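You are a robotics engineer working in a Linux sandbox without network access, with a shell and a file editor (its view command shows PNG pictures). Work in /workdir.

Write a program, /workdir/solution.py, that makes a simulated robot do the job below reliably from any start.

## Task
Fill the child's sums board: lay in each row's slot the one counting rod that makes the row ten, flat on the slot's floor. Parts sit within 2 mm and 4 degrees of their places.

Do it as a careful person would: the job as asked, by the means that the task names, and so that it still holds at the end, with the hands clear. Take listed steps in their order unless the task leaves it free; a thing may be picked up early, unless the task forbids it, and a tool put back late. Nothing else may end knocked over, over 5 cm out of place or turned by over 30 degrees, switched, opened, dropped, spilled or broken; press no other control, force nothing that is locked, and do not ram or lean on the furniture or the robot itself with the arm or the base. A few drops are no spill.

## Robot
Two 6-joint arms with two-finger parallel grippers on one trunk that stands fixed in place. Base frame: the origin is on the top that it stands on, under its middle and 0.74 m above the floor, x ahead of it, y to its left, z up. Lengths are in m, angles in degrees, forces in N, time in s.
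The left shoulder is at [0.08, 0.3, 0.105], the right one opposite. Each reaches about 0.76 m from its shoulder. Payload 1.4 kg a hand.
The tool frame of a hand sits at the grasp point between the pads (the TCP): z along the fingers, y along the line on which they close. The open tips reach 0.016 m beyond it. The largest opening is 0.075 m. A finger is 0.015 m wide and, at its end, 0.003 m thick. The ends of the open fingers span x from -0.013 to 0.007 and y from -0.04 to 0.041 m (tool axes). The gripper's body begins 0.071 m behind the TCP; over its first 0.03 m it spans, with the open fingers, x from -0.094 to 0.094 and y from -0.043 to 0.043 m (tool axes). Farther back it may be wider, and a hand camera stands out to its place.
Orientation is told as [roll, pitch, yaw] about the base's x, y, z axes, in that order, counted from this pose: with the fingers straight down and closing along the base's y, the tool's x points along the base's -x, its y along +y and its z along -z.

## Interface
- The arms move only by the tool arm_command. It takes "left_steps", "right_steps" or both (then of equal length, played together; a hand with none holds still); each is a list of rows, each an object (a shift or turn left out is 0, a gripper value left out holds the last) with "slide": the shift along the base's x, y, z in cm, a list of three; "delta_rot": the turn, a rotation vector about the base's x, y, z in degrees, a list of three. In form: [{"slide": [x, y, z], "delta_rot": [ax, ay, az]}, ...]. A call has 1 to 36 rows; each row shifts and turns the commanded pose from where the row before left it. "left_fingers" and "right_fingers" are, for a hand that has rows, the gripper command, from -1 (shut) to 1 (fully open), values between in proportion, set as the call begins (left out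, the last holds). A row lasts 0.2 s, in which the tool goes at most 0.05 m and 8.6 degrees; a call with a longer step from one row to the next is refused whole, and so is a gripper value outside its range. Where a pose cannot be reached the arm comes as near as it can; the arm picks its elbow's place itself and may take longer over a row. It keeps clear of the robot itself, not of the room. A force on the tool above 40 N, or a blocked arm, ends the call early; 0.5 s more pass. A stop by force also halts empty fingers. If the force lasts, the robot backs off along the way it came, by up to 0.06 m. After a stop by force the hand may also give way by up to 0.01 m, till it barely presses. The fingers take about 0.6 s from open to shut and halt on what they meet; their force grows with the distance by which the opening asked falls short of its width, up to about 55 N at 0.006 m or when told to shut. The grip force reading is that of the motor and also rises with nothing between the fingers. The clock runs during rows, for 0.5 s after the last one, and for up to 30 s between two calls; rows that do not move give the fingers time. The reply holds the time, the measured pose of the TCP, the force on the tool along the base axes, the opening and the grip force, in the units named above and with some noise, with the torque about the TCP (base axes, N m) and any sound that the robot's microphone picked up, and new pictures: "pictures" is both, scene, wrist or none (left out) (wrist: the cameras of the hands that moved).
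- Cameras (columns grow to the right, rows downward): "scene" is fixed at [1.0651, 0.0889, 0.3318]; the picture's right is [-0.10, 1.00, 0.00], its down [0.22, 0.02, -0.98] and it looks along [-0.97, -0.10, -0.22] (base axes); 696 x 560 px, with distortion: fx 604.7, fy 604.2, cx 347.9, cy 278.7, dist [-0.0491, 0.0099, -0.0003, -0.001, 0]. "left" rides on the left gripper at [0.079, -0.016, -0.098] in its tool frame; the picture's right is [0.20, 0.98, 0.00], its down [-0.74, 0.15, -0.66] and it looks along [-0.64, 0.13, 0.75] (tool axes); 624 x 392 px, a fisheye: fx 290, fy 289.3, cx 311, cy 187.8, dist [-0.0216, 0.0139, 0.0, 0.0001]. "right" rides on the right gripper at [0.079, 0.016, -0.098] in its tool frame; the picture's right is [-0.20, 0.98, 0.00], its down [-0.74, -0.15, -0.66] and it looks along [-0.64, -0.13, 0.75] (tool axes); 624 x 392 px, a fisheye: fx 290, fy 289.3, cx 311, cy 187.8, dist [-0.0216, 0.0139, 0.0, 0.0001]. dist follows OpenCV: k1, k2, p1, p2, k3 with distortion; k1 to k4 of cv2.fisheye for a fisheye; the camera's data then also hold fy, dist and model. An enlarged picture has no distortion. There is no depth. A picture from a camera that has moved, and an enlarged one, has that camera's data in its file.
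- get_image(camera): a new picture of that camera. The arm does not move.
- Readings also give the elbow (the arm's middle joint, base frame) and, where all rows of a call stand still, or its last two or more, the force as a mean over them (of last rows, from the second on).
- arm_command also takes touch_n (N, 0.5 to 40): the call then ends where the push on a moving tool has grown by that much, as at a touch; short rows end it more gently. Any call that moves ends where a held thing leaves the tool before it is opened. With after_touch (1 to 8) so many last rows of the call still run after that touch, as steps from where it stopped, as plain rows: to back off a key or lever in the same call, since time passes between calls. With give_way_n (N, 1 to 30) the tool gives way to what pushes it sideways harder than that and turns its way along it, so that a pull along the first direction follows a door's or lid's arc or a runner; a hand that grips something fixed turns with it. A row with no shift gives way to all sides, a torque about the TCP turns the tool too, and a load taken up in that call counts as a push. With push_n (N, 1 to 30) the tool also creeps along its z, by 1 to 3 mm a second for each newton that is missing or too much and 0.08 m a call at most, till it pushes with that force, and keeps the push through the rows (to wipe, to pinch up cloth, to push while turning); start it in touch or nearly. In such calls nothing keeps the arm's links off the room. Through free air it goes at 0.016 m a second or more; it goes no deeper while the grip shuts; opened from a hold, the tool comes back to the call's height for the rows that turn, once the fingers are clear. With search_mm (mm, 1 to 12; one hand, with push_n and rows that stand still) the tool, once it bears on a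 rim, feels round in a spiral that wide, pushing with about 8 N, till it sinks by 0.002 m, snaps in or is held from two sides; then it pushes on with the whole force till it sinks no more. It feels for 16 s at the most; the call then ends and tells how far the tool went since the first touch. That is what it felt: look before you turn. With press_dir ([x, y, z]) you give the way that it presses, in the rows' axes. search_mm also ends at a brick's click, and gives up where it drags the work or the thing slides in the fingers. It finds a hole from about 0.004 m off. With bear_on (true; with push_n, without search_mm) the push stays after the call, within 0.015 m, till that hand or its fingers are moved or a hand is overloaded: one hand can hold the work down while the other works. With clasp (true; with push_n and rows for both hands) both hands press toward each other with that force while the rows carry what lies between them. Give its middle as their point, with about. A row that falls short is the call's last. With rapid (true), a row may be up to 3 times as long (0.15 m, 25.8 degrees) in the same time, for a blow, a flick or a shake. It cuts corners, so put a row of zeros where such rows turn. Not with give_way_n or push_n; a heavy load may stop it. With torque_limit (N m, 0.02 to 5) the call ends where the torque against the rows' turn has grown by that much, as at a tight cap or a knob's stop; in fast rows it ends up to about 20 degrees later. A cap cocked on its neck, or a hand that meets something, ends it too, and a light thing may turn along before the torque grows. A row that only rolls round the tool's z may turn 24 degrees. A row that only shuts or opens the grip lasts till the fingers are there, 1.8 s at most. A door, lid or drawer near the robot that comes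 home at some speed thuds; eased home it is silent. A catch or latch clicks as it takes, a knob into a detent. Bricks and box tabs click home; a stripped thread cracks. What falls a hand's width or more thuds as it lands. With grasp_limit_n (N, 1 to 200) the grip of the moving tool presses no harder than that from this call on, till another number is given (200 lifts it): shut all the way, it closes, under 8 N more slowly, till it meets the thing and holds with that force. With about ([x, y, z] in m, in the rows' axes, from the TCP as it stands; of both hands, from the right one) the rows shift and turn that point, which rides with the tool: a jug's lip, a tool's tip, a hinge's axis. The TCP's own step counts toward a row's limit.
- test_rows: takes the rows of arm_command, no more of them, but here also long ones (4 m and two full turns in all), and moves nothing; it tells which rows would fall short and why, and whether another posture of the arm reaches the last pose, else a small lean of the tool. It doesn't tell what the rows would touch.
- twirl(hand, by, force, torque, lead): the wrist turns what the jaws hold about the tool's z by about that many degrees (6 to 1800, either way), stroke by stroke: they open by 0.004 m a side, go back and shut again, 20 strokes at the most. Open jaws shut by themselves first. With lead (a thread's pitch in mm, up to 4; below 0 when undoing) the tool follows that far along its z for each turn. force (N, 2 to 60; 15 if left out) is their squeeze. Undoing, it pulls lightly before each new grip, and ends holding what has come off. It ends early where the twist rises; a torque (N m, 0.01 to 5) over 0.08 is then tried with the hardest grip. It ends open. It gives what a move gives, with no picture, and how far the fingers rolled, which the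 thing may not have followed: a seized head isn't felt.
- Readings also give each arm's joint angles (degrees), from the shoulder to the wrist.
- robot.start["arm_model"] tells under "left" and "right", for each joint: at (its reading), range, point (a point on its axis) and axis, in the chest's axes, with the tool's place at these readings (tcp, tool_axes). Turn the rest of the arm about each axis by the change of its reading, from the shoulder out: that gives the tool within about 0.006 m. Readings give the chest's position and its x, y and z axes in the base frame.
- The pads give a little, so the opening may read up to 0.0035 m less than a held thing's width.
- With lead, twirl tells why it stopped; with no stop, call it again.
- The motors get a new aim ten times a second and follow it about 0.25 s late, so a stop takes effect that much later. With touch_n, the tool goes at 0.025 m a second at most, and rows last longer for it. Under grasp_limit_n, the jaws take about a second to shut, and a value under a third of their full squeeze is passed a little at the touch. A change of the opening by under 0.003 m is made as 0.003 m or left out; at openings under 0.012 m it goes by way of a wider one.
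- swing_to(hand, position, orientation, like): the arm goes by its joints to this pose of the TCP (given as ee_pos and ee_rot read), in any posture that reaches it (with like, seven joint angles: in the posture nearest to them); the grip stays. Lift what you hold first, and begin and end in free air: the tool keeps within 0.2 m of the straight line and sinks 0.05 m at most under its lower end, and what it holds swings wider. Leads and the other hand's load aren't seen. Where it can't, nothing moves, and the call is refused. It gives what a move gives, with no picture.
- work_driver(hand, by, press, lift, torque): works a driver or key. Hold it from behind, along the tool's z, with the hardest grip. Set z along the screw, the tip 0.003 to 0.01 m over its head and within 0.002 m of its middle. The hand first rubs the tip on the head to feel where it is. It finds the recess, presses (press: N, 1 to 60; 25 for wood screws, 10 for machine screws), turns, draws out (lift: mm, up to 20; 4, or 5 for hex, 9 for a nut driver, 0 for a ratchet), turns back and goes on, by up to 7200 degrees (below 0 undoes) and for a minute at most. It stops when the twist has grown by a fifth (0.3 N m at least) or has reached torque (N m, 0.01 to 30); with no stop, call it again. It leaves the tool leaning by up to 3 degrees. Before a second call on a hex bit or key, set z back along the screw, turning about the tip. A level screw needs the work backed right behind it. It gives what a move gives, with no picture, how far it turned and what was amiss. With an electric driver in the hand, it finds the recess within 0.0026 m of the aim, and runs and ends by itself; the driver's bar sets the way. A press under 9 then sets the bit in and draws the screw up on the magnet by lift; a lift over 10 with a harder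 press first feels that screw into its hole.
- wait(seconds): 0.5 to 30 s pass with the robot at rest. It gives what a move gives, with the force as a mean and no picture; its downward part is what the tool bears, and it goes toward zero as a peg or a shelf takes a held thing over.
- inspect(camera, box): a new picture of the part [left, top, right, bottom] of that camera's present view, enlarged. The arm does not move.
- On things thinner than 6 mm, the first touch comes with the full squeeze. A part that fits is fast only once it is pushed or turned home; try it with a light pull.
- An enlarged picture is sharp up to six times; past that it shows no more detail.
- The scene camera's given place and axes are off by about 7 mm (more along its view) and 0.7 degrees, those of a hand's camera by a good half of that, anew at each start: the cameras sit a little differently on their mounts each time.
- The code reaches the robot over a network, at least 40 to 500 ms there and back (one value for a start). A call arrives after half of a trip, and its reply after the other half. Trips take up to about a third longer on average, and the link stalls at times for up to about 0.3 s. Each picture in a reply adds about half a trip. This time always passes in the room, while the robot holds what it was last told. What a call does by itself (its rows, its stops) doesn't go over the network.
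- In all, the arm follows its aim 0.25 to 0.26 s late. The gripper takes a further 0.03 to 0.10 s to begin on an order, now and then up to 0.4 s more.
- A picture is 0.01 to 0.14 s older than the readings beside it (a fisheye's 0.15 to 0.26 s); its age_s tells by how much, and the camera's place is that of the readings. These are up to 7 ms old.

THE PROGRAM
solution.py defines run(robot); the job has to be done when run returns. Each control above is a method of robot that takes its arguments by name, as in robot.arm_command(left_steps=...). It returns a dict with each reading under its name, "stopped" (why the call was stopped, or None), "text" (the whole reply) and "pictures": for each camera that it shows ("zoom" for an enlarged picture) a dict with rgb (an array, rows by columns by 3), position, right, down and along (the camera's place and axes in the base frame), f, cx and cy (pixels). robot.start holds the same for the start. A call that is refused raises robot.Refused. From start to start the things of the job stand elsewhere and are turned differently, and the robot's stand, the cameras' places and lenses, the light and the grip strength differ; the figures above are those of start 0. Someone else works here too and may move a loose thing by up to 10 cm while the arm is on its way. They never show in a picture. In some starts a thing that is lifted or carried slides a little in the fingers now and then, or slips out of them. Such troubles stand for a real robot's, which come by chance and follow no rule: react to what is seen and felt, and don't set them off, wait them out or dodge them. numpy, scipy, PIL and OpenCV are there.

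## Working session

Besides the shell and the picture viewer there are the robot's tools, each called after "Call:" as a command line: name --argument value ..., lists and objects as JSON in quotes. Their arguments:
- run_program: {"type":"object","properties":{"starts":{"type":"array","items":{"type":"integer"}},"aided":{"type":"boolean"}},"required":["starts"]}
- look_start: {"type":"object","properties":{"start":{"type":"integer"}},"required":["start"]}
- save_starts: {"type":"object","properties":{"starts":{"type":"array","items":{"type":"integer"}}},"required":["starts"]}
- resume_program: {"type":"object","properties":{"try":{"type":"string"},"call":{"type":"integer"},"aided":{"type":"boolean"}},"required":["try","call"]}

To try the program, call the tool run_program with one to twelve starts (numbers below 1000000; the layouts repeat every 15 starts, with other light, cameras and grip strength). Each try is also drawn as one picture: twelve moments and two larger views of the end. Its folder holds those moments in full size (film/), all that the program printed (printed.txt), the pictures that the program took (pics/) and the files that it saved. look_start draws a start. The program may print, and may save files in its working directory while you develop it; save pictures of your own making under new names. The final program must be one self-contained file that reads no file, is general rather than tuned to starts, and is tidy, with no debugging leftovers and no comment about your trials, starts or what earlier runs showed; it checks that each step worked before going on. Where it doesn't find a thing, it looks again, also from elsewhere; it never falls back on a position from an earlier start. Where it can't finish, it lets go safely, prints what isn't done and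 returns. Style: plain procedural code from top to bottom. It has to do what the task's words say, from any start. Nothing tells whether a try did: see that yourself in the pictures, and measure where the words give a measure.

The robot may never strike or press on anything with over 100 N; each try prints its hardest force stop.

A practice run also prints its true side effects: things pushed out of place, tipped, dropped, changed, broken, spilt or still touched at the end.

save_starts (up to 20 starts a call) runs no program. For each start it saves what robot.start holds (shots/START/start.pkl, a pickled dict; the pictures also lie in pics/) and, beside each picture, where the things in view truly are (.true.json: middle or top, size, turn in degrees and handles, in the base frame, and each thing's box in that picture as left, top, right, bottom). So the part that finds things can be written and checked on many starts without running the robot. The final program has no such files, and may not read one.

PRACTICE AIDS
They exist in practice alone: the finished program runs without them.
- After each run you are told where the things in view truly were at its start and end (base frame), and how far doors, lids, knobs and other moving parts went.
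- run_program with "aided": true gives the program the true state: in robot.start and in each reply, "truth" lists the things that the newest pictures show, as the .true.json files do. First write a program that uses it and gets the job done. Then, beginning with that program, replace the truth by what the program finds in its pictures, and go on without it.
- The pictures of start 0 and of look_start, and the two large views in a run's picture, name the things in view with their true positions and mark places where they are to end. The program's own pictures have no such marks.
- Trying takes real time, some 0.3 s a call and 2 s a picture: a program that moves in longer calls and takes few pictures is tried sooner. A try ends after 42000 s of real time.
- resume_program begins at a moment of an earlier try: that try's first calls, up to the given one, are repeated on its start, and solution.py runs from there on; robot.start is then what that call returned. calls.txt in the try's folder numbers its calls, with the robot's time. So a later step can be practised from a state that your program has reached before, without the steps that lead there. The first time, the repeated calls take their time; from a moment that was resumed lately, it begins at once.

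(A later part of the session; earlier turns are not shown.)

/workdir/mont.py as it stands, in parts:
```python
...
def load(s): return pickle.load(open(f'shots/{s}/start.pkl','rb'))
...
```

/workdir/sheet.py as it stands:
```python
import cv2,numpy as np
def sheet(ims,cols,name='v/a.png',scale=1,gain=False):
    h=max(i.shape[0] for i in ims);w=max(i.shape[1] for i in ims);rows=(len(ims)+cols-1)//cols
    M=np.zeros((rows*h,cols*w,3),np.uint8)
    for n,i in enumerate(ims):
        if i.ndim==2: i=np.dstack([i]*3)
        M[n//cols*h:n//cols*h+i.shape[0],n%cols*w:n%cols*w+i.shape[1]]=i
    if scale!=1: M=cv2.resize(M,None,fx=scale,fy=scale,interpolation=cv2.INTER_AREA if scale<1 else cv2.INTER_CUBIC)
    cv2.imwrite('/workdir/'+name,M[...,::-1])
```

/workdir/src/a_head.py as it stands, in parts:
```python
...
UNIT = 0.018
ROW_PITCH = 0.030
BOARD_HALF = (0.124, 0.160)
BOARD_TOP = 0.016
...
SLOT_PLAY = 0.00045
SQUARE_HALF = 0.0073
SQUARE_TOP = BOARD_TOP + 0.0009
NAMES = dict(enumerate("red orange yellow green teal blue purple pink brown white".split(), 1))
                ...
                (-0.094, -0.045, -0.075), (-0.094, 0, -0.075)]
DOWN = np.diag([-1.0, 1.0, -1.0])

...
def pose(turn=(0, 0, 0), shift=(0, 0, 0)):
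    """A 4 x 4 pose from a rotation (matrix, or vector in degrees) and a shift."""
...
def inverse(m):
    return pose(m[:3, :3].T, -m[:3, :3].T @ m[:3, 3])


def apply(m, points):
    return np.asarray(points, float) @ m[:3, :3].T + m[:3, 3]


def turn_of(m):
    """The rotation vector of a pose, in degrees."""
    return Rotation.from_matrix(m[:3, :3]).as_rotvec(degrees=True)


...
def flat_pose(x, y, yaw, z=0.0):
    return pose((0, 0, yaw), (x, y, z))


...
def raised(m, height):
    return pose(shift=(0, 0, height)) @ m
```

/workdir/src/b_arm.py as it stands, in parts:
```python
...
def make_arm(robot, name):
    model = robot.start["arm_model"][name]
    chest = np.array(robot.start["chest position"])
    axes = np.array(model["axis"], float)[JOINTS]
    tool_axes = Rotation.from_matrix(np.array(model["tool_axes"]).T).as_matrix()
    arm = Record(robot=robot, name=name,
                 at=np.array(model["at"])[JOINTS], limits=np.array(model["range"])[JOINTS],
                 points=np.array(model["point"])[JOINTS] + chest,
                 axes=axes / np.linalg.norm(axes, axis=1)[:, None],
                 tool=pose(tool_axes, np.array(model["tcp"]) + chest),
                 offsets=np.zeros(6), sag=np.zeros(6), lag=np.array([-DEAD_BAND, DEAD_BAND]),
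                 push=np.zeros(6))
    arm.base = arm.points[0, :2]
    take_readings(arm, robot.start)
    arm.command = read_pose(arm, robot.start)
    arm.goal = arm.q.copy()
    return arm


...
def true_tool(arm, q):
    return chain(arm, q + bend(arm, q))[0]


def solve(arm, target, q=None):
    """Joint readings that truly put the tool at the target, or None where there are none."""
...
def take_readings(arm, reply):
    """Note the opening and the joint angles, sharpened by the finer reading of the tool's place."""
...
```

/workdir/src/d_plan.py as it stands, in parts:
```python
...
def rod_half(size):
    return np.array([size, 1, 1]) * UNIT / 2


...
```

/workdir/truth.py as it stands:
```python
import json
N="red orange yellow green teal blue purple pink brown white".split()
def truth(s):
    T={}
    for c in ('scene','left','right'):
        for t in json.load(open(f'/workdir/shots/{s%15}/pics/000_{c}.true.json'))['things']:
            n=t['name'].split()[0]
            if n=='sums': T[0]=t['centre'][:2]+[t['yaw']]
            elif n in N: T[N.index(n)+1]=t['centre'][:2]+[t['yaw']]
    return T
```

View /workdir/v/a.png

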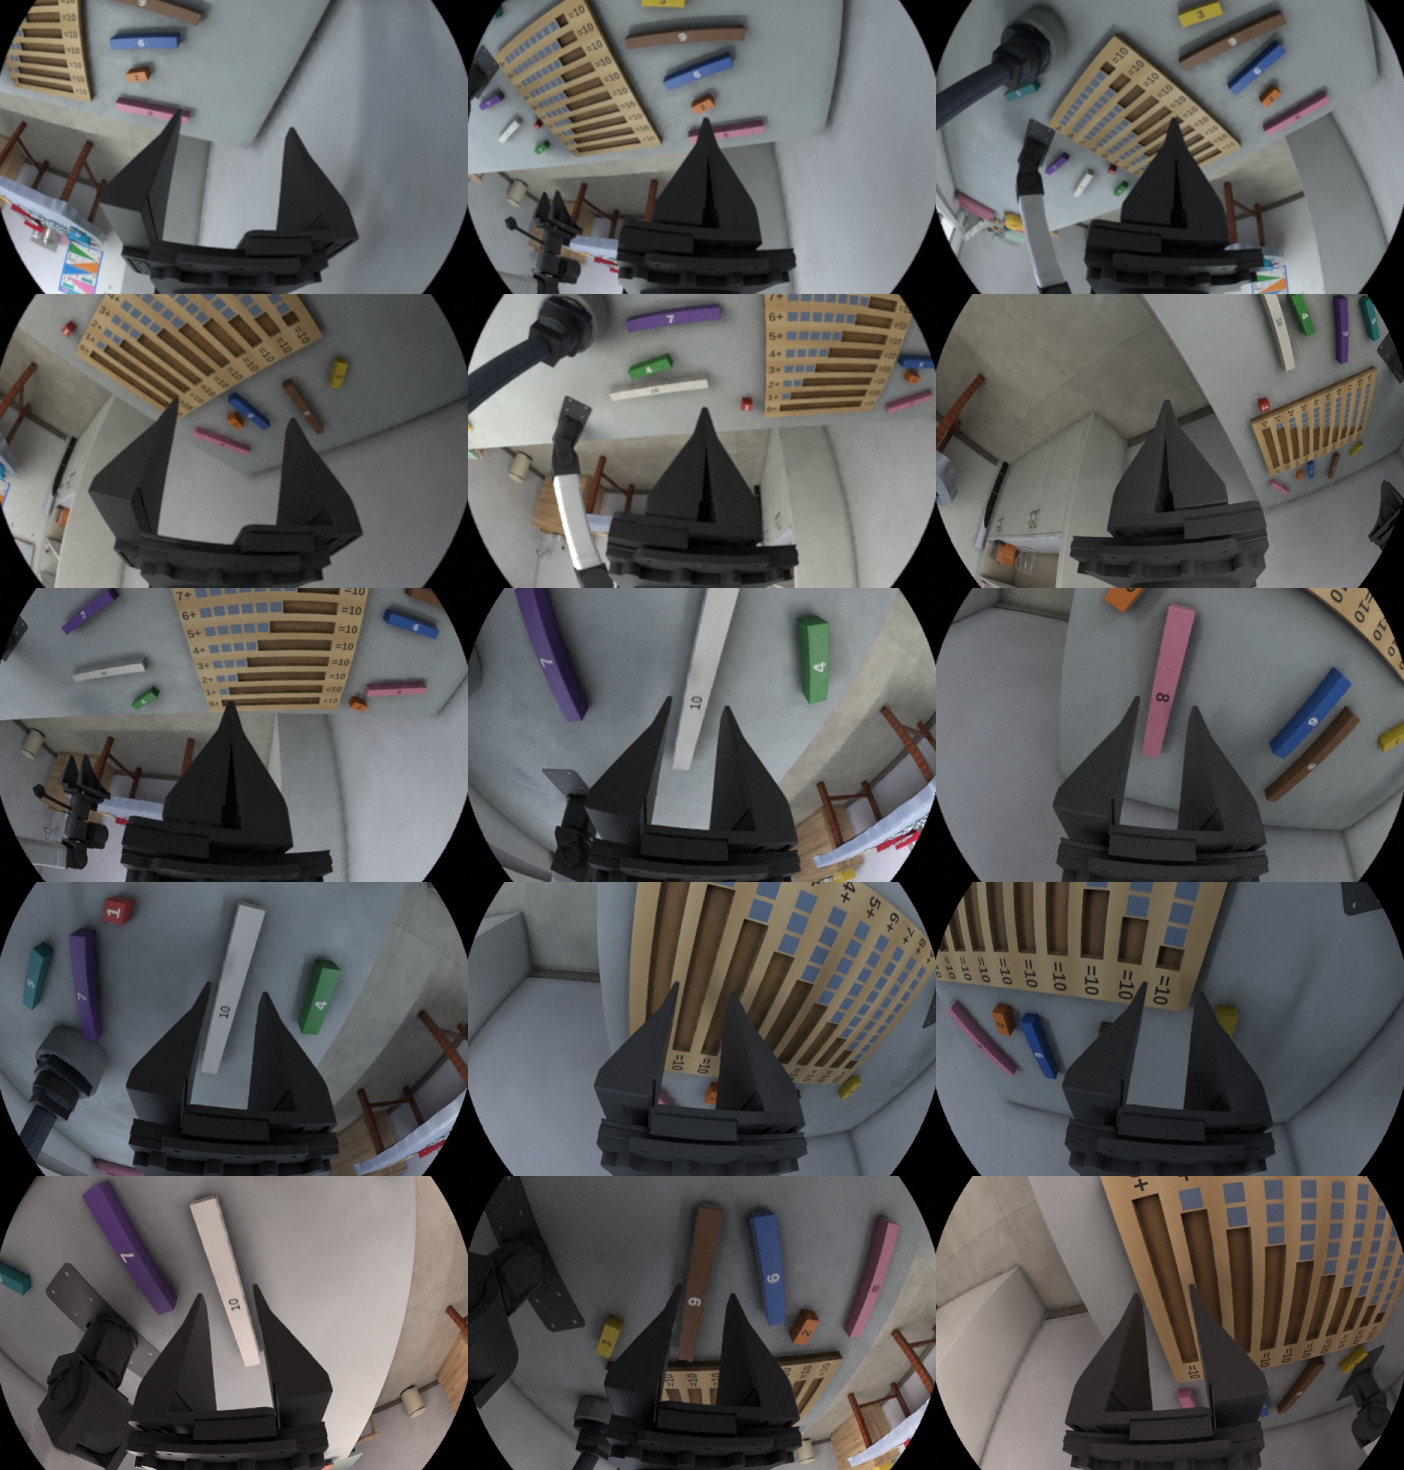

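```bash
cd /workdir; cat > src/c1_view.py <<'E'
# ---------------------------------------------------------------- pictures

def project(lens, points):
    """Pixels of points that are given in a camera's axes."""
    x, y, z = np.moveaxis(np.asarray(points, float), -1, 0)
    radius = np.maximum(np.hypot(x, y), 1e-12)
    k = lens["dist"]
    if lens["model"] == "fisheye":
        angle = np.arctan2(radius, z)
        scale = angle * np.polyval([k[3], k[2], k[1], k[0], 1], angle ** 2) / radius
    else:
        slope = np.minimum(radius / np.maximum(z, 1e-6), 1.5)
        scale = slope * np.polyval([k[4], k[1], k[0], 1], slope ** 2) / radius
    return np.stack([lens["f"] * x * scale + lens["cx"], lens["fy"] * y * scale + lens["cy"]], -1)


def rays(lens, pixels):
    """Directions of pixels in a camera's axes."""
    flat = (np.asarray(pixels, float) - (lens["cx"], lens["cy"])) / (lens["f"], lens["fy"])
    radius = np.maximum(np.linalg.norm(flat, axis=-1, keepdims=True), 1e-9)
    angles = np.linspace(0, 1.5 if lens["model"] == "fisheye" else 0.9, 200)
    table = project(lens, np.c_[np.sin(angles), 0 * angles, np.cos(angles)])[:, 0]
    angle = np.interp(radius, (table - lens["cx"]) / lens["f"], angles)
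    return np.concatenate([flat / radius * np.sin(angle), np.cos(angle)], -1)


def on_plane(view, pixels, height):
    """Where the rays of pixels meet a level plane."""
    direction = rays(view.lens, pixels) @ view.camera[:3, :3].T
    return view.camera[:3, 3] + direction * (height - view.camera[2, 3]) / np.minimum(direction[..., 2:], -1e-3)


def camera_pose(picture):
    axes = np.array([picture["right"], picture["down"], picture["along"]]).T
    return pose(Rotation.from_matrix(axes).as_matrix(), picture["position"])


def chroma(rgb):
    """Red and blue against green, as logarithms: a colour apart from its brightness."""
    logs = np.log(np.maximum(rgb, 0) + 6)
    return np.stack([logs[..., 0] - logs[..., 1], logs[..., 2] - logs[..., 1]], -1)


def without_cast(rgb):
    """The picture with its commonest near-grey colour made grey."""
    sample = cv2.resize(rgb, None, fx=0.25, fy=0.25, interpolation=cv2.INTER_AREA).reshape(-1, 3)
    tints = chroma(sample[(sample.min(1) > 35) & (sample.max(1) < 245)])
    cast = np.zeros(2)
    for spread in (0.3, 0.2, 0.12):
        near = tints[np.linalg.norm(tints - cast, axis=1) < spread]
        if len(near) > 50:
            cast = np.median(near, axis=0)
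    return (rgb * np.exp([-cast[0], 0, -cast[1]])).astype(np.float32)


def hand_mask(lens, mount, opening):
    """The pixels of a hand's camera that its own fingers and gripper cover."""
    mask = np.zeros(lens["rgb"].shape[:2], np.uint8)
    parts = [[(x, side * (opening / 2 + y), z) for x, y, z in part] for side in (-1, 1) for part in FINGER_PARTS]
    for part in parts + [GRIPPER_BODY]:
        corners = apply(inverse(mount), part)
        shares = np.linspace(0, 1, 5)[:, None, None, None]
        dense = (corners[:, None] * shares + corners[None] * (1 - shares)).reshape(-1, 3)
        cv2.fillConvexPoly(mask, cv2.convexHull(np.round(project(lens, dense)).astype(np.int32)), 1)
    return cv2.dilate(mask, np.ones((5, 5), np.uint8)) > 0


def make_view(picture, arm=None):
    """A picture with its lens, the best guess of its camera's pose and the pixels that show the room."""
    rgb = without_cast(picture["rgb"])
    rows, columns = np.indices(rgb.shape[:2])
    clear = np.hypot(columns - picture["cx"], rows - picture["cy"]) < (
        295 if picture["model"] == "fisheye" else np.inf)
    clear[:2], clear[-2:], clear[:, :2], clear[:, -2:] = False, False, False, False
    view = Record(rgb=rgb, lens=picture, arm=arm, clear=clear, camera=camera_pose(picture))
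    if arm is not None:
        view.q = arm.q.copy()
        view.camera = true_tool(arm, arm.q) @ arm.mount
        view.clear &= ~hand_mask(picture, arm.mount, arm.opening)
    return view


def sample(image, pixels):
    """The picture's values at an array of rows by columns of pixel places."""
    pixels = pixels.astype(np.float32)
    return cv2.remap(image, pixels[..., 0], pixels[..., 1], cv2.INTER_LINEAR)


def is_clear(view, pixels):
    height, width = view.clear.shape
    place = np.round(pixels).astype(int)
    return view.clear[place[..., 1].clip(0, height - 1), place[..., 0].clip(0, width - 1)]


def hidden_by(boxes, eye, points):
    """Which points lie behind one of the boxes (pose and half sizes), as seen from the eye."""
    hidden = np.zeros(len(points), bool)
    for box, half in boxes:
        start = apply(inverse(box), eye)
        way = apply(inverse(box), points) - start + 1e-12
        near, far = (-half - start) / way, (half - start) / way
        enter, leave = np.minimum(near, far).max(1), np.maximum(near, far).min(1)
        hidden |= (enter < leave) & (enter < 0.995) & (leave > 0)
    return hidden


def top_view(view, frame, half, step):
    """The picture redrawn on the frame's xy plane, rows along y, and which of its cells are seen."""
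    x, y = np.meshgrid(np.arange(-half[0], half[0] + step / 2, step), np.arange(-half[1], half[1] + step / 2, step))
    pixels = project(view.lens, apply(inverse(view.camera) @ frame, np.stack([x, y, 0 * x], -1)))
    return sample(cv2.GaussianBlur(view.rgb, (0, 0), 0.8), pixels), is_clear(view, pixels)


# ---------------------------------------------------------------- fitting edges

def edge_points(start, end, inward, spacing, inset=0.0015):
    """Points along an edge, each as place, direction of the edge and direction to its inner side."""
    start, end = np.array(start, float), np.array(end, float)
    length = np.linalg.norm(end - start)
    along = (end - start) / length
    return [np.r_[start + along * s, along, inward]
            for s in np.linspace(inset, length - inset, max(3, int(length / spacing)))]


def find_edges(view, thing, edges, span, contrast):
    """Search across each edge point of a thing for the strongest step of the expected kind.

    `contrast` turns the colours outside and inside of each place into a score. Returns the pixels
    found, the edges' normals in the picture, the scores, and which points could be seen at all.
    """
    seen_from = inverse(view.camera) @ thing
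    middle, ahead, inner = (project(view.lens, apply(seen_from, edges[:, :3] + 1e-4 * way))
                            for way in (0, edges[:, 3:6], edges[:, 6:9]))
    normal = (ahead - middle)[:, ::-1] * (1, -1)
    normal /= np.linalg.norm(normal, axis=1, keepdims=True) + 1e-12
    pixels_per_metre = ((inner - middle) * normal).sum(1) / 1e-4
    normal *= np.sign(pixels_per_metre)[:, None]
    distance = np.linalg.norm(apply(seen_from, edges[:, :3]), axis=1)
    reach = np.clip(span * view.lens["f"] / distance, 2, 24)
    offsets = np.arange(-np.ceil(reach.max()) - 2, np.ceil(reach.max()) + 2.1, 0.5)
    places = middle[:, None] + normal[:, None] * offsets[None, :, None]
    sideways = normal[:, None, ::-1] * (0.7, -0.7)
    profile = (sample(view.rgb, places + sideways) + sample(view.rgb, places - sideways)) / 2
    outside, inside = (profile[:, :-8] + profile[:, 1:-7]) / 2, (profile[:, 8:] + profile[:, 7:-1]) / 2
    clear = is_clear(view, places)
    offsets = offsets[4:-4]
    score = contrast(outside, inside) * (clear[:, :-8] & clear[:, 8:]) * (np.abs(offsets) <= reach[:, None])
    index = np.arange(len(edges))
    best = np.argmax(score * (1 - 0.3 * (offsets / reach[:, None]) ** 2), axis=1)

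    # The edge's fine place is the middle of the colour change around the best step.
    change = (inside - outside)[index, best]
    window = best[:, None] + np.arange(9)
    slope = np.maximum(np.diff((profile[index[:, None], window] * change[:, None]).sum(2), axis=1), 0) ** 2
    shift = offsets[best] + (slope * (np.arange(8) - 3.5) * 0.5).sum(1) / (slope.sum(1) + 1e-9)
    visible = is_clear(view, middle - 2 * normal) & is_clear(view, middle + 2 * normal)
    return middle + normal * shift[:, None], normal, score[index, best], visible


def fit_pose(view, thing, points, pixels, normals, prior, spread, tolerance):
    """The thing's pose that brings its edge points onto the pixels, and each point's miss.

    `spread` tells how far it may lie from the prior, in degrees and metres along its own axes.
    """
    to_camera = inverse(view.camera) @ prior

    def misses(x):
        moved = to_camera @ pose(x[:3], x[3:])
        return ((project(view.lens, apply(moved, points)) - pixels) * normals).sum(1)

    now = inverse(prior) @ thing
    x = np.r_[turn_of(now), now[:3, 3]]
    steps = np.diag([0.01] * 3 + [1e-5] * 3)
    for _ in range(5):
        miss = misses(x)
        slopes = np.array([(misses(x + step) - miss) / step.sum() for step in steps]).T
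        scale = max(tolerance, 1.5 * np.median(np.abs(miss)))
        weight = 1 / (1 + (miss / scale) ** 2) ** 2 / (3 * scale) ** 2
        matrix = slopes.T * weight @ slopes + np.diag(1 / np.square(spread))
        x = x - np.linalg.solve(matrix, slopes.T * weight @ miss + x / np.square(spread))
    return prior @ pose(x[:3], x[3:]), misses(x)


E
cat > src/c2_board.py <<'E'
# ---------------------------------------------------------------- seeing the board

def board_edges():
    """Edge points of the board. Their last figure is a slot's size, 0 for a square, -1 for the rim."""
    def frame(x0, x1, y0, y1, z, kind, spacing):
        sides = (((x0, y0), (x1, y0), (0, 1)), ((x0, y1), (x1, y1), (0, -1)),
                 ((x0, y0), (x0, y1), (1, 0)), ((x1, y0), (x1, y1), (-1, 0)))
        return [np.r_[point, kind] for a, b, inward in sides
                for point in edge_points(a + (z,), b + (z,), inward + (0,), spacing, 0.003)]

    edges = frame(-BOARD_HALF[0], BOARD_HALF[0], -BOARD_HALF[1], BOARD_HALF[1], BOARD_TOP, -1, 0.006)
    for size in NAMES:
        y, half = (5.5 - size) * ROW_PITCH, UNIT / 2 + SLOT_PLAY
        edges += frame((5 - size) * UNIT - SLOT_PLAY, 5 * UNIT + SLOT_PLAY, y - half, y + half, BOARD_TOP, size, 0.004)
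        for x in (np.arange(10 - size) - 4.5) * UNIT:
            edges += frame(x - SQUARE_HALF, x + SQUARE_HALF, y - SQUARE_HALF, y + SQUARE_HALF, SQUARE_TOP, 0, 0.005)
    return np.array(edges)


BOARD_EDGES = board_edges()


def warmth(rgb):
    """How far a colour lies toward wood's (about 0.7) and from the squares' blue (about -0.5)."""
    return np.log((np.maximum(rgb[..., 0], 0) + 6) / (np.maximum(rgb[..., 2], 0) + 6))


def fit_board(view, board, rods, spans):
    """Fit the board, tilt and height included, to its edges. Returns its pose, the share of the
    visible edge points that agree with it, and those points."""
    prior, eye = board, view.camera[:3, 3]
    places = apply(board, BOARD_EDGES[:, :3])
    sight = apply(inverse(board), eye) - BOARD_EDGES[:, :3]
    distance = np.linalg.norm(sight, axis=1)
    usable = (is_clear(view, project(view.lens, apply(inverse(view.camera), places))) & (sight[:, 2] > 0.22 * distance)
              & ~hidden_by([(rod, rod_half(k) + 0.002) for k, rod in rods.items()], eye, places)
              & ((BOARD_EDGES[:, 9] >= 0) | ((sight * BOARD_EDGES[:, 6:9]).sum(1) > 0)))
    edges = BOARD_EDGES[usable]
    kind = edges[:, 9:10]

    def contrast(outside, inside):
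        out, inn = warmth(outside), warmth(inside)
        darker = np.log((outside[..., 1] + 6) / (inside[..., 1] + 6))
        square = (out - inn) * (out > 0.1) * (inn < 0.1) * (inside[..., 2] > 0.9 * outside[..., 2])
        return np.where(kind == 0, square, np.where(kind > 0, 1.5 * darker * (out > 0.35) * (inn > 0.3),
                                                    1.2 * (inn - out) * (inn > 0.35) * (out < 0.35)))

    for span in spans:
        if len(edges) < 60:
            return prior, 0.0, edges[:0]
        pixels, normals, score, visible = find_edges(view, board, edges, span, contrast)
        good = visible & (score > 0.3)
        if good.sum() < 60:
            return prior, 0.0, edges[:0]
        board, miss = fit_pose(view, board, edges[good, :3], pixels[good], normals[good], prior,
                               [5, 5, 5, 0.03, 0.03, 0.03], 0.5)
    agreeing = edges[good][np.abs(miss) < 0.8]
    return board, len(agreeing) / visible.sum(), agreeing


def board_pattern(x, y):
    """The board's warmth and its slots' darkness at places in its frame."""
    size = np.clip(np.round(5.5 - y / ROW_PITCH), 1, 10)
    across = np.abs(y - (5.5 - size) * ROW_PITCH)
    in_row = np.abs(x) < 5 * UNIT
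    slot = in_row & (across < UNIT / 2) & (x > (5 - size) * UNIT)
    square = in_row & ~slot & (across < SQUARE_HALF) & (np.abs(x % UNIT - UNIT / 2) < SQUARE_HALF)
    wood = (np.abs(x) < BOARD_HALF[0]) & (np.abs(y) < BOARD_HALF[1])
    return np.dstack([0.7 * wood - 1.1 * square, 0.7 * slot]).astype(np.float32)


def board_candidates(view, around, reach, angles, count):
    """Poses near a given one at which the board's pattern matches the picture best."""
    step, half = 0.004, 0.224
    rgb, seen = top_view(view, raised(around, BOARD_TOP), (half + reach, half + reach), step)
    warm = np.clip(warmth(rgb), -0.5, 0.7)
    bright = np.log(rgb[..., 1] + 6)
    dark = np.clip(ndimage.grey_closing(bright, size=(7, 7)) - bright, 0, 0.7) * (warm > 0.35)
    shown = (np.dstack([warm, dark]) * seen[..., None]).astype(np.float32)
    x, y = np.meshgrid(*[np.arange(-half, half + step / 2, step)] * 2)
    found = []
    for angle in angles:
        c, s = np.cos(np.radians(angle)), np.sin(np.radians(angle))
        u, v = c * x + s * y, c * y - s * x
        inside = ((np.abs(u) < BOARD_HALF[0] + 0.012) & (np.abs(v) < BOARD_HALF[1] + 0.012)).astype(np.float32)
        pattern = cv2.GaussianBlur(board_pattern(u, v), (0, 0), 0.8)
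        score = (2 * cv2.matchTemplate(shown, pattern, cv2.TM_CCORR)
                 - 0.7 * cv2.matchTemplate(seen.astype(np.float32), (pattern ** 2).sum(2), cv2.TM_CCORR)
                 - 0.3 * cv2.matchTemplate((shown ** 2).sum(2), inside, cv2.TM_CCORR))
        for row, column in np.argwhere((score == ndimage.maximum_filter(score, 5)) & (score > 0.8 * score.max())):
            found.append((score[row, column], column * step - reach, row * step - reach, angle))
    chosen = []
    for _, x, y, angle in sorted(found, reverse=True):
        if len(chosen) < count and all(np.hypot(x - a, y - b) > 0.012 or abs(angle - c) > 8 for a, b, c in chosen):
            chosen.append((x, y, angle))
    return [around @ flat_pose(*place) for place in chosen]


def see_board(view, expected, rods, search):
    """The board's pose as this picture shows it, with the edge points that agree; or None."""
    spans = (0.006, 0.004, 0.002, 0.001)
    if expected is not None:
        board, share, points = fit_board(view, expected, rods, spans)
        if share > 0.75 or not search:
            return (board, points) if share > 0.6 else None
        guesses = [expected] + board_candidates(view, expected, 0.12, range(-20, 21, 4), 4)
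    else:
        guesses = board_candidates(view, flat_pose(0.28, 0, 0), 0.44, range(0, 360, 5), 4)
    fits = [fit_board(view, guess, rods, (0.007,) + spans) for guess in guesses]
    board, share, points = max(fits, key=lambda fit: fit[1] ** 2 * len(fit[2]), default=(None, 0, []))
    return (board, points) if share > 0.55 and len(points) > 200 else None


E
python3 - <<'E'
s=open('/workdir/src/a_head.py').read()
s=s.replace("DOWN = np.diag","""FINGER_PARTS = [[(x, y, z) for xs, thick, z in part for x in xs for y in (0, thick)] for part in (
    (((-0.005, 0.006), 0.003, 0.016), ((-0.018, 0.006), 0.009, -0.004)),
    (((-0.018, 0.006), 0.009, -0.004), ((-0.05, 0.006), 0.026, -0.036), ((-0.094, 0.006), 0.026, -0.056)))]
GRIPPER_BODY = [(x, y, z) for x in (-0.094, 0.008) for y in (-0.046, 0.046) for z in (-0.054, -0.1)]
DOWN = np.diag""",1)
open('/workdir/src/a_head.py','w').write(s)
s=open('/workdir/src/b_arm.py').read()
s=s.replace("    take_readings(arm, robot.start)\n","    arm.mount = inverse(arm.tool) @ camera_pose(robot.start[\"pictures\"][name])\n    take_readings(arm, robot.start)\n")
open('/workdir/src/b_arm.py','w').write(s)
E
cat > lib.py <<'E'
import glob,pickle,time,sys
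from truth import truth
from sheet import sheet
exec(''.join(open(f).read() for f in sorted(glob.glob('/workdir/src/*.py'))))
np.set_printoptions(precision=2,suppress=True,linewidth=200)
def start_of(s):
    return Record(start=pickle.load(open(f'/workdir/shots/{s}/start.pkl','rb')))
def outline(im,view,M,half,col=(255,0,255),k=1):
    import itertools
    C=np.array(list(itertools.product((-1,1),repeat=3)))
    for i in range(8):
        for j in range(i):
            if abs(C[i]-C[j]).sum()==2:
                P=np.linspace(C[i],C[j],12)*half
                cv2.polylines(im,[np.round(((project(view.lens,apply(inverse(view.camera)@M,P))+.5)*k-.5)*8).astype(np.int32)],False,col,1,cv2.LINE_AA,3)
def u8(v): return np.clip(v.rgb*110/np.median(v.rgb[v.clear]),0,255).astype(np.uint8)
E
cat > t_board.py <<'E'
from lib import *
out={};ims=[]
for s in(14,2,8,9,20,27):
    L=pickle.load(open(f'runs/005_start{s}/log.pkl','rb'));rb=start_of(s);T=truth(s);B=flat_pose(*T[0])
    arms={h:make_arm(rb,h) for h in('left','right')};line='';t=time.time()
    for i,(tag,h,q,qg,r) in enumerate(L):
        a=arms[h];take_readings(a,r);v=make_view(r['pictures'][h],a)
        f=see_board(v,None if tag[0]=='survey' else B,{},True)
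        if f is None: line+=f' {tag[0][:2]}{tag[1]}:-';continue
        sh=fit_board(v,f[0],{},(.001,))[1]
        d=inverse(B)@f[0]
        line+=f' {tag[0][:2]}{tag[1]}:{len(f[1])}/{sh:.2f}'+('!!%s'%(d[:3,3]*1000) if np.linalg.norm(d[:3,3])>.035 else '')
        out[s,i]=(h,a.q.copy(),inverse(v.camera)@f[0],f[1][:,:3].mean(0),len(f[1]),tag)
        if s in(14,27) and i in(0,2,7): im=u8(v);im[~v.clear]//=2;im[~v.clear,0]+=60;outline(im,v,raised(f[0],.008),np.r_[BOARD_HALF,.008]);ims.append(im)
    print(s,round(time.time()-t),line)
pickle.dump(out,open('boardobs.pkl','wb'));sheet(ims,2)
E
```

```text
(no output)
```

Call:
save_starts --starts '[20,21,22,23,24,25,26,27,28,29,30,31,32,33,34,35,36,37,38,39]'

```text
shots/20: start.pkl, pics/000_scene.true.json, pics/000_right.true.json, pics/000_left.true.json
shots/21: start.pkl, pics/000_scene.true.json, pics/000_right.true.json, pics/000_left.true.json
shots/22: start.pkl, pics/000_scene.true.json, pics/000_right.true.json, pics/000_left.true.json
shots/23: start.pkl, pics/000_scene.true.json, pics/000_right.true.json, pics/000_left.true.json
shots/24: start.pkl, pics/000_scene.true.json, pics/000_right.true.json, pics/000_left.true.json
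shots/25: start.pkl, pics/000_scene.true.json, pics/000_right.true.json, pics/000_left.true.json
shots/26: start.pkl, pics/000_scene.true.json, pics/000_right.true.json, pics/000_left.true.json
shots/27: start.pkl, pics/000_scene.true.json, pics/000_right.true.json, pics/000_left.true.json
shots/28: start.pkl, pics/000_scene.true.json, pics/000_right.true.json, pics/000_left.true.json
shots/29: start.pkl, pics/000_scene.true.json, pics/000_right.true.json, pics/000_left.true.json
shots/30: start.pkl, pics/000_scene.true.json, pics/000_right.true.json, pics/000_left.true.json
shots/31: start.pkl, pics/000_scene.true.json, pics/000_right.true.json, pics/000_left.true.json
shots/32: start.pkl, pics/000_scene.true.json, pics/000_right.true.json, pics/000_left.true.json
shots/33: start.pkl, pics/000_scene.true.json, pics/000_right.true.json, pics/000_left.true.json
shots/34: start.pkl, pics/000_scene.true.json, pics/000_right.true.json, pics/000_left.true.json
shots/35: start.pkl, pics/000_scene.true.json, pics/000_right.true.json, pics/000_left.true.json
shots/36: start.pkl, pics/000_scene.true.json, pics/000_right.true.json, pics/000_left.true.json
shots/37: start.pkl, pics/000_scene.true.json, pics/000_right.true.json, pics/000_left.true.json
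shots/38: start.pkl, pics/000_scene.true.json, pics/000_right.true.json, pics/000_left.true.json
shots/39: start.pkl, pics/000_scene.true.json, pics/000_right.true.json, pics/000_left.true.json
```

```bash
cd /workdir; python3 t_board.py
```

```text
14 9  su0:343/1.00!![  7.71 -37.05  -9.75] su30:937/0.76 su60:495/0.69 su0:547/0.92 su30:927/0.89 su60:1038/0.91 ro10:- sl10:812/0.89 ro9:73/0.82 sl9:727/0.76 ro8:- sl8:723/0.76 ro7:- sl7:727/0.90 ro6:- sl6:741/0.86 ro5:- sl5:729/0.93 ro4:- sl4:730/0.91 ro3:450/0.91 sl3:645/0.94 ro2:- sl2:622/0.93 ro1:246/0.89 sl1:606/0.91
2 8  su0:815/0.85 su30:870/0.85 su60:813/0.92 su0:- su30:954/0.77 su60:- ro10:- sl10:756/0.82 ro9:- sl9:925/0.90 ro8:455/0.77 sl8:813/0.86 ro7:69/0.83 sl7:753/0.76 ro6:- sl6:734/0.90 ro5:- sl5:665/0.91 ro4:- sl4:566/0.90 ro3:- sl3:355/0.69 ro2:- sl2:335/0.84 ro1:120/0.86 sl1:257/0.85
8 8  su0:768/0.84 su30:853/0.84 su60:755/0.89 su0:- su30:1001/0.80 su60:285/0.65 ro10:- sl10:649/0.76 ro9:- sl9:889/0.86 ro8:242/0.60 sl8:744/0.86 ro7:- sl7:866/0.89 ro6:- sl6:758/0.91 ro5:- sl5:683/0.90 ro4:- sl4:625/0.91 ro3:- sl3:502/0.89 ro2:- sl2:377/0.87 ro1:540/0.75 sl1:225/0.70
9 9  su0:640/0.86 su30:760/0.88 su60:804/0.88 su0:- su30:969/0.78 su60:355/0.67!![22.36 -2.46 29.19] ro10:- sl10:616/0.76 ro9:- sl9:873/0.90 ro8:- sl8:898/0.90 ro7:- sl7:801/0.88 ro6:- sl6:766/0.92 ro5:- sl5:878/0.93 ro4:- sl4:840/0.94 ro3:- sl3:494/0.90 ro2:- sl2:375/0.87 ro1:- sl1:473/0.80
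20 8  su0:549/0.93 su30:921/0.91 su60:960/0.89 su0:336/0.96 su30:1114/0.90 su60:710/0.89 ro10:- sl10:680/0.71 ro9:- sl9:786/0.88 ro8:373/0.56 sl8:813/0.88 ro7:- sl7:843/0.89 ro6:- sl6:825/0.96 ro5:- sl5:768/0.97 ro4:479/0.73 sl4:636/0.89 ro3:- sl3:550/0.75 ro2:- sl2:536/1.00 ro1:- sl1:592/0.97
27 9  su0:382/1.00 su30:976/0.86 su60:809/0.86 su0:359/0.93 su30:959/0.91 su60:962/0.92 ro10:- sl10:787/0.90 ro9:- sl9:761/0.82 ro8:- sl8:779/0.85 ro7:- sl7:745/0.90 ro6:- sl6:801/0.91 ro5:711/0.85 sl5:769/0.94 ro4:525/0.73 sl4:683/0.90 ro3:688/0.81 sl3:691/0.96 ro2:- sl2:693/0.95 ro1:600/0.84 sl1:570/0.89
```

View /workdir/v/a.png

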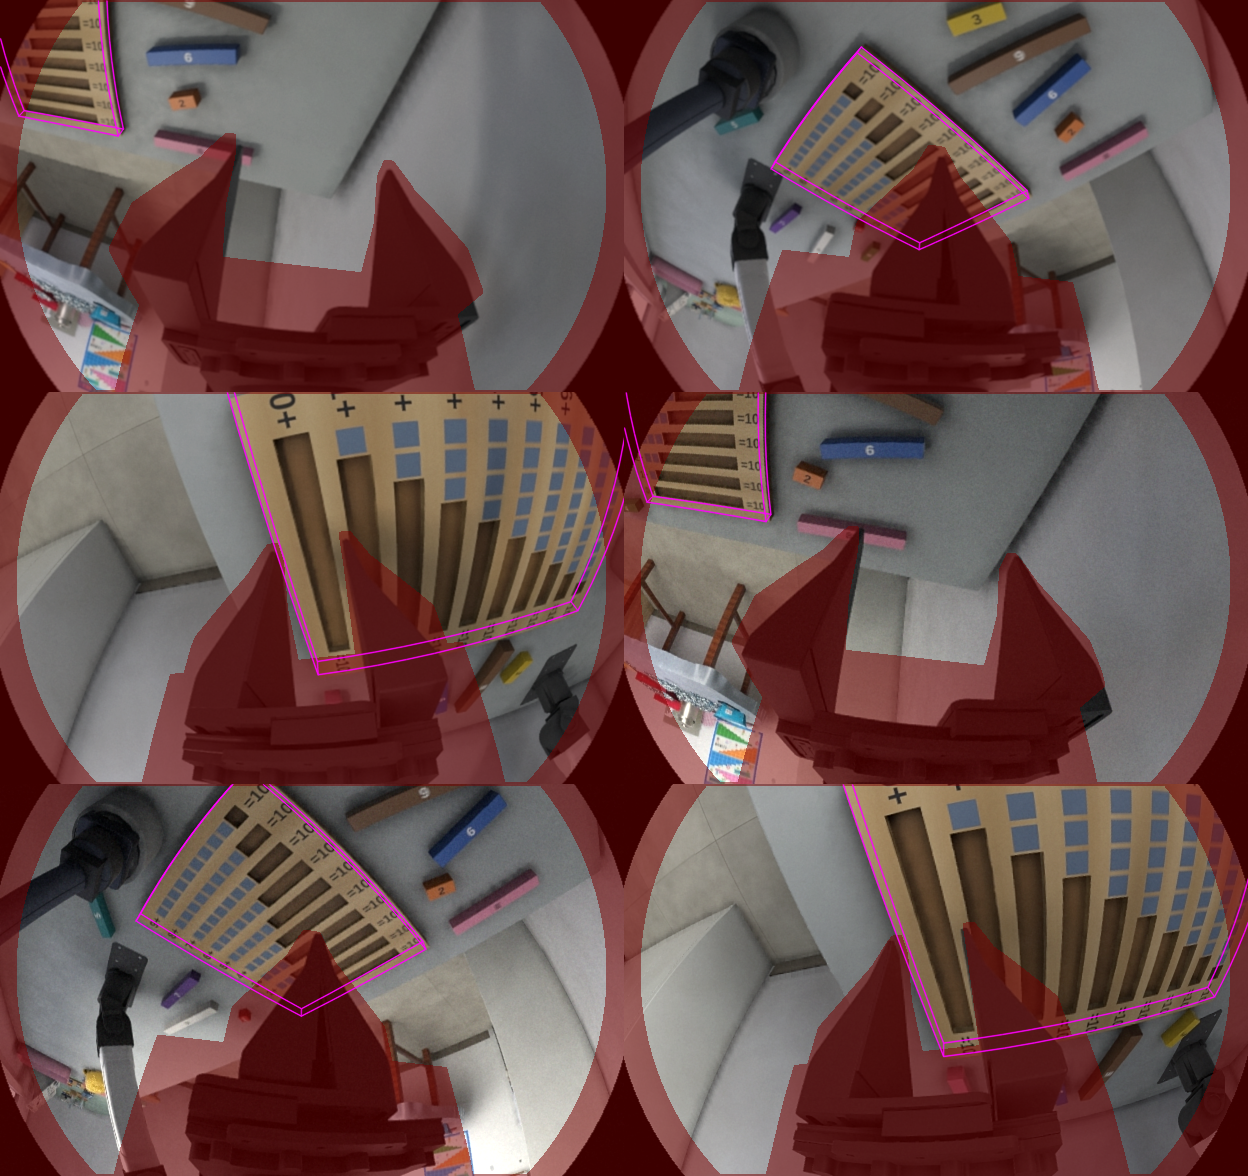

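```bash
cd /workdir; cat > t_cal.py <<'E'
from lib import *
O=pickle.load(open('boardobs.pkl','rb'))
for s in(14,2,8,9,20,27):
    rb=start_of(s);T=truth(s);B=flat_pose(*T[0]);L=pickle.load(open(f'runs/005_start{s}/log.pkl','rb'))
    for h in('left','right'):
        a=make_arm(rb,h);m0=a.mount.copy()
        ob=[v for k,v in O.items() if k[0]==s and v[0]==h and v[4]>300]
        if len(ob)<8: continue
        sg=[]
        prev=0
        dirs={}
        for i,l in enumerate(L):
            if l[1]==h:
                dirs[tuple(np.round(l[2],0))]=None
        def res(x,full=False):
            a.offsets=x[:6];a.sag=np.r_[0,x[6:10],0];M=m0@pose(x[10:13],x[13:16]/1000);r=[]
            Bx=B@flat_pose(x[16]/1000,x[17]/1000,x[18])
            for _,q,CB,c,n,tag in ob:
                E=inverse(Bx)@true_tool(a,q)@M@CB
                r.append(np.r_[(apply(E,c)-c)*1000,turn_of(E)])
            r=np.array(r)
            if full: return r
            return np.r_[(r/[1,1,1,.25,.25,.25]).ravel(),x/np.r_[[2]*6,[8]*4,[.4]*3,[3]*3,[.5,.5,.5]]]
        f=least_squares(res,np.zeros(19),loss='soft_l1');x=f.x;r=res(x,True)
        print(s,h,len(ob),'off',x[:6],'sag',x[6:10],'mount',x[10:16],'\n    rms',r.std(0),'max',abs(r).max(0))
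E
python3 t_cal.py
cat > t_res.py <<'E'
from lib import *
ims=[]
for s,i in((27,7),(20,7),(9,7),(2,21)):
    L=pickle.load(open(f'runs/005_start{s}/log.pkl','rb'));rb=start_of(s);B=flat_pose(*truth(s)[0])
    tag,h,q,qg,r=L[i];a=make_arm(rb,h);take_readings(a,r);v=make_view(r['pictures'][h],a)
    b,pts=see_board(v,B,{},True);im=cv2.resize(u8(v),None,fx=2,fy=2,interpolation=cv2.INTER_CUBIC)
    S={tuple(p) for p in pts}
    for e in BOARD_EDGES:
        p=project(v.lens,apply(inverse(v.camera)@b,e[:3]))
        if is_clear(v,p): cv2.circle(im,tuple(np.round(p*2+.5).astype(int).tolist()),1,(0,255,0) if tuple(e) in S else (255,0,0),-1)
    ims.append(im[:500,300:1000])
sheet(ims,2)
E
python3 t_res.py
```

```text
14 left 10 off [-2.04 -1.4   1.05  1.24 -1.65 -4.1 ] sag [ 2.57 -1.22  2.29  0.43] mount [ 0.16  0.07  0.39 -2.89 -3.87 -6.45] 
    rms [1.26 0.86 1.58 0.18 0.25 0.27] max [2.21 2.28 4.02 0.34 0.57 0.5 ]
2 left 13 off [-1.26 -0.63 -0.    0.34  0.78  1.15] sag [ 0.96  0.8   4.65 -0.52] mount [-0.39 -0.08 -0.06 -1.53  3.18  4.64] 
    rms [5.07 0.6  0.34 0.13 0.22 0.2 ] max [17.3   1.45  0.81  0.28  0.56  0.35]
8 left 13 off [ 0.81 -2.38  0.09 -3.45 -0.48 -1.41] sag [ 3.91  0.76 10.09  0.18] mount [ 0.23 -0.27 -0.09 -0.88  0.79 -1.18] 
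    rms [1.44 0.85 0.64 0.14 0.25 0.24] max [2.77 2.64 1.53 0.38 0.53 0.49]
9 left 13 off [-0.84 -2.34  0.31 -3.98 -0.51 -0.84] sag [3.89 3.04 7.35 1.69] mount [0.41 0.32 0.25 0.69 2.07 6.07] 
    rms [0.76 0.71 0.59 0.14 0.3  0.37] max [1.43 2.07 1.48 0.33 0.65 1.13]
20 left 13 off [-2.23 -0.04  0.45  2.04 -0.25  1.93] sag [-0.02 -0.05  8.41 -2.54] mount [-0.13  0.18 -0.    1.22  1.13  5.31] 
    rms [4.44 1.   0.91 0.17 0.18 0.23] max [15.96  1.83  2.66  0.4   0.44  0.58]
27 left 11 off [-0.85 -0.41  0.56  1.65  1.23 -2.52] sag [ 0.86 -2.58 -0.4  -0.72] mount [ 0.39 -0.09  0.09 -1.95 -0.12  0.  ] 
    rms [1.38 1.16 1.72 0.2  0.28 0.23] max [3.91 2.22 5.15 0.8  0.69 0.52]
27 right 9 off [ 0.16 -0.68 -0.3  -0.31 -0.29  1.77] sag [ 2.22  0.95  2.39 -0.51] mount [ 0.22 -0.39 -0.41  3.62 -0.37  1.33] 
    rms [1.35 0.52 0.93 0.09 0.11 0.12] max [4.11 1.06 1.78 0.34 0.22 0.31]
```

View /workdir/v/a.png

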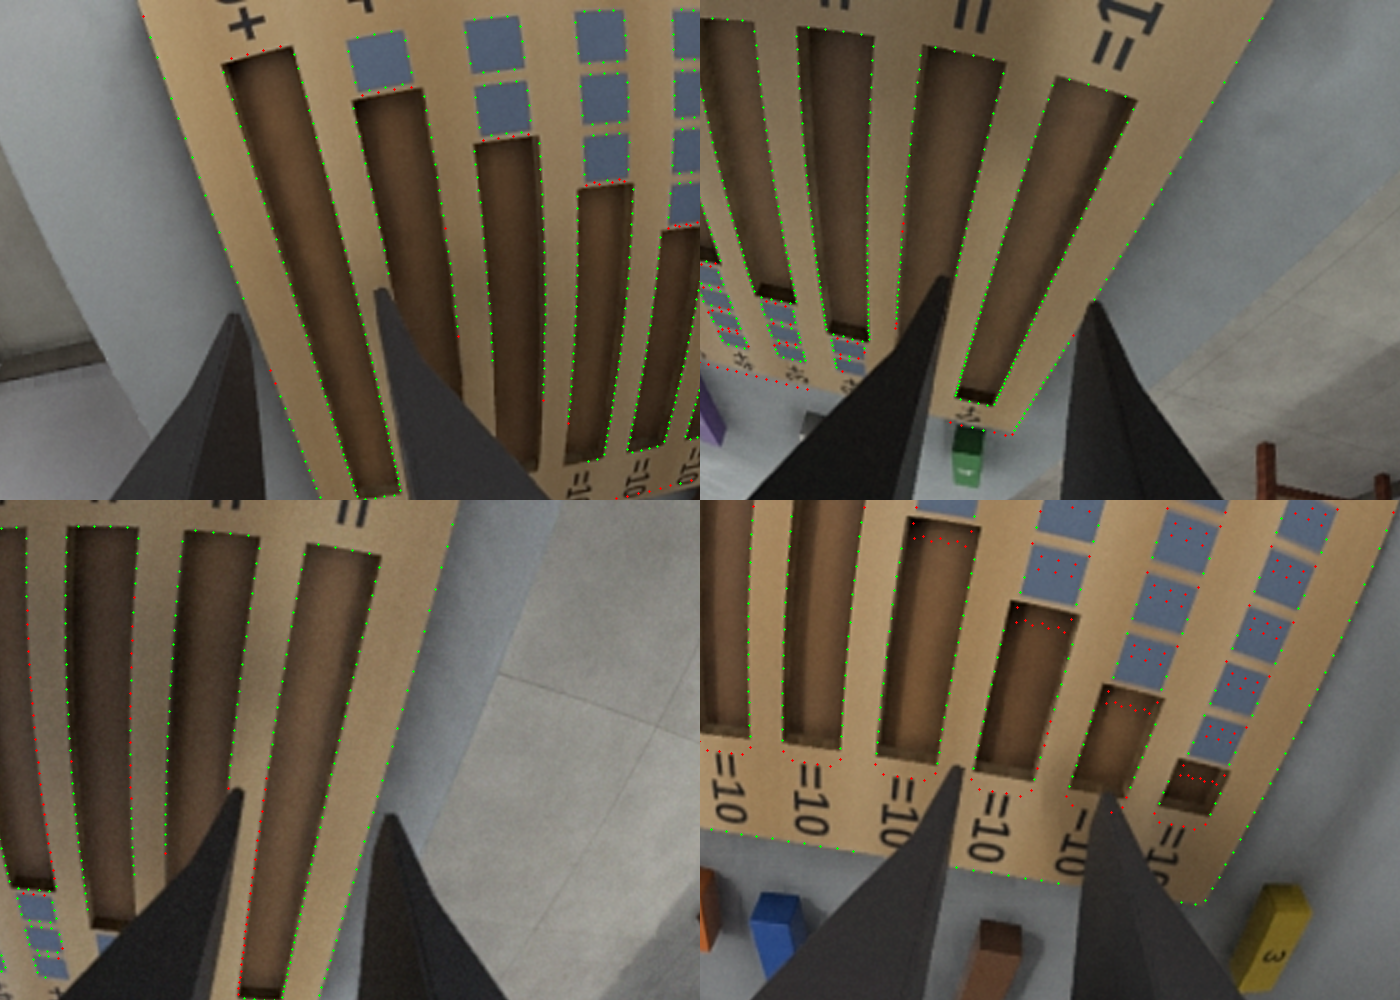

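```bash
cd /workdir; python3 - <<'E'
s=open('src/c2_board.py').read()
s=s.replace('''    agreeing = edges[good][np.abs(miss) < 0.8]
    return board, len(agreeing) / visible.sum(), agreeing
''','''    good[good] = np.abs(miss) < 0.8
    crosswise = np.abs(edges[:, 4]) > 0.5
    shares = [(good & group).sum() / ((visible & group).sum() + 3) for group in (crosswise, ~crosswise)]
    return board, min(shares), edges[good]
''')
s=s.replace('''              & ((BOARD_EDGES[:, 9] >= 0) | ((sight * BOARD_EDGES[:, 6:9]).sum(1) > 0)))
''','''              & ((BOARD_EDGES[:, 9] >= 0) | ((sight * BOARD_EDGES[:, 6:9]).sum(1) > 0)))
    # The narrow gaps between the squares of a row show only from near by.
    gap = 0.0034 * view.lens["f"] / distance * np.hypot(sight[:, 1], sight[:, 2]) / distance
    usable &= (BOARD_EDGES[:, 9] != 0) | (np.abs(BOARD_EDGES[:, 4]) < 0.5) | (gap > 2.5)
''')
s=s.replace('''        board, miss = fit_pose(view, board, edges[good, :3], pixels[good], normals[good], prior,
                               [5, 5, 5, 0.03, 0.03, 0.03], 0.5)''','''        board, miss = fit_pose(view, board, edges[good, :3], pixels[good], normals[good], prior,
                               [5, 5, 5, 0.03, 0.03, 0.03], max(0.5, 500 * span))''')
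open('src/c2_board.py','w').write(s)
E
cat > t_geom.py <<'E'
from lib import *
import lib
obs=[]
for s in(27,20,9,2,14,8):
    L=pickle.load(open(f'runs/005_start{s}/log.pkl','rb'));rb=start_of(s);B=flat_pose(*truth(s)[0])
    for i in(7,11,13,15,17,19):
        tag,h,q,qg,r=L[i];a=make_arm(rb,h);take_readings(a,r);v=make_view(r['pictures'][h],a)
        f=see_board(v,B,{},True)
        if f is None: continue
        keep={}
        fe=find_edges
        def spy(*x): keep['a']=x;keep['r']=fe(*x);return keep['r']
        lib.find_edges=spy;b,sh,_=fit_board(v,f[0],{},(.0015,));lib.find_edges=fe
        if sh<.5: continue
        e=keep['a'][2];px,n,sc,vis=keep['r'];g=vis&(sc>.3)
        obs.append((v,b,e[g],px[g],n[g]))
names='slotw endL endR sqhalf squ sqz rimL rimR rimv'.split()
def D(e):
    k=e[:,9];inn=e[:,6:9];X=np.zeros((len(e),3,9));cr=abs(e[:,4])>.5
    X[:,:,0]=-inn*((k>0)&~cr)[:,None];X[:,:,1]=-inn*((k>0)&(e[:,6]>.5))[:,None];X[:,:,2]=-inn*((k>0)&(e[:,6]<-.5))[:,None]
    X[:,:,3]=-inn*(k==0)[:,None];X[:,2,5]=k==0
    X[:,:,6]=-inn*((k<0)&(e[:,6]>.5))[:,None];X[:,:,7]=-inn*((k<0)&(e[:,6]<-.5))[:,None];X[:,:,8]=-inn*((k<0)&~cr)[:,None]
    return X
g=np.zeros(9);X=[np.zeros(6) for o in obs]
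for it in range(6):
    H=np.eye(9)*1e-3;rhs=np.zeros(9);al=[]
    for i,(v,b,e,px,n) in enumerate(obs):
        De=D(e)
        f=lambda x:((project(v.lens,apply(inverse(v.camera)@b@pose(x[:3],x[3:6]/1000),e[:,:3]+De@x[6:]/1000))-px)*n).sum(1)
        x=np.r_[X[i],g];r=f(x);Jm=np.array([(f(x+d*.01)-r)/.01 for d in np.eye(15)]).T;w=1/(1+(r/.5)**2)
        A=Jm.T*w@Jm;c=Jm.T*w@r;Ai=np.linalg.inv(A[:6,:6]);X[i]=X[i]-Ai@c[:6]
        H+=A[6:,6:]-A[6:,:6]@Ai@A[:6,6:];rhs+=c[6:]-A[6:,:6]@Ai@c[:6];al+=list(abs(r))
    g-=np.linalg.solve(H,rhs)
print(len(obs),np.median(al),dict(zip(names,g.round(2).tolist())))
E
python3 t_geom.py
```

```text
33 0.0971193114351441 {'slotw': -0.06, 'endL': -0.65, 'endR': 0.41, 'sqhalf': -0.1, 'squ': 0.0, 'sqz': -0.32, 'rimL': -6.33, 'rimR': 3.24, 'rimv': 0.06}
```

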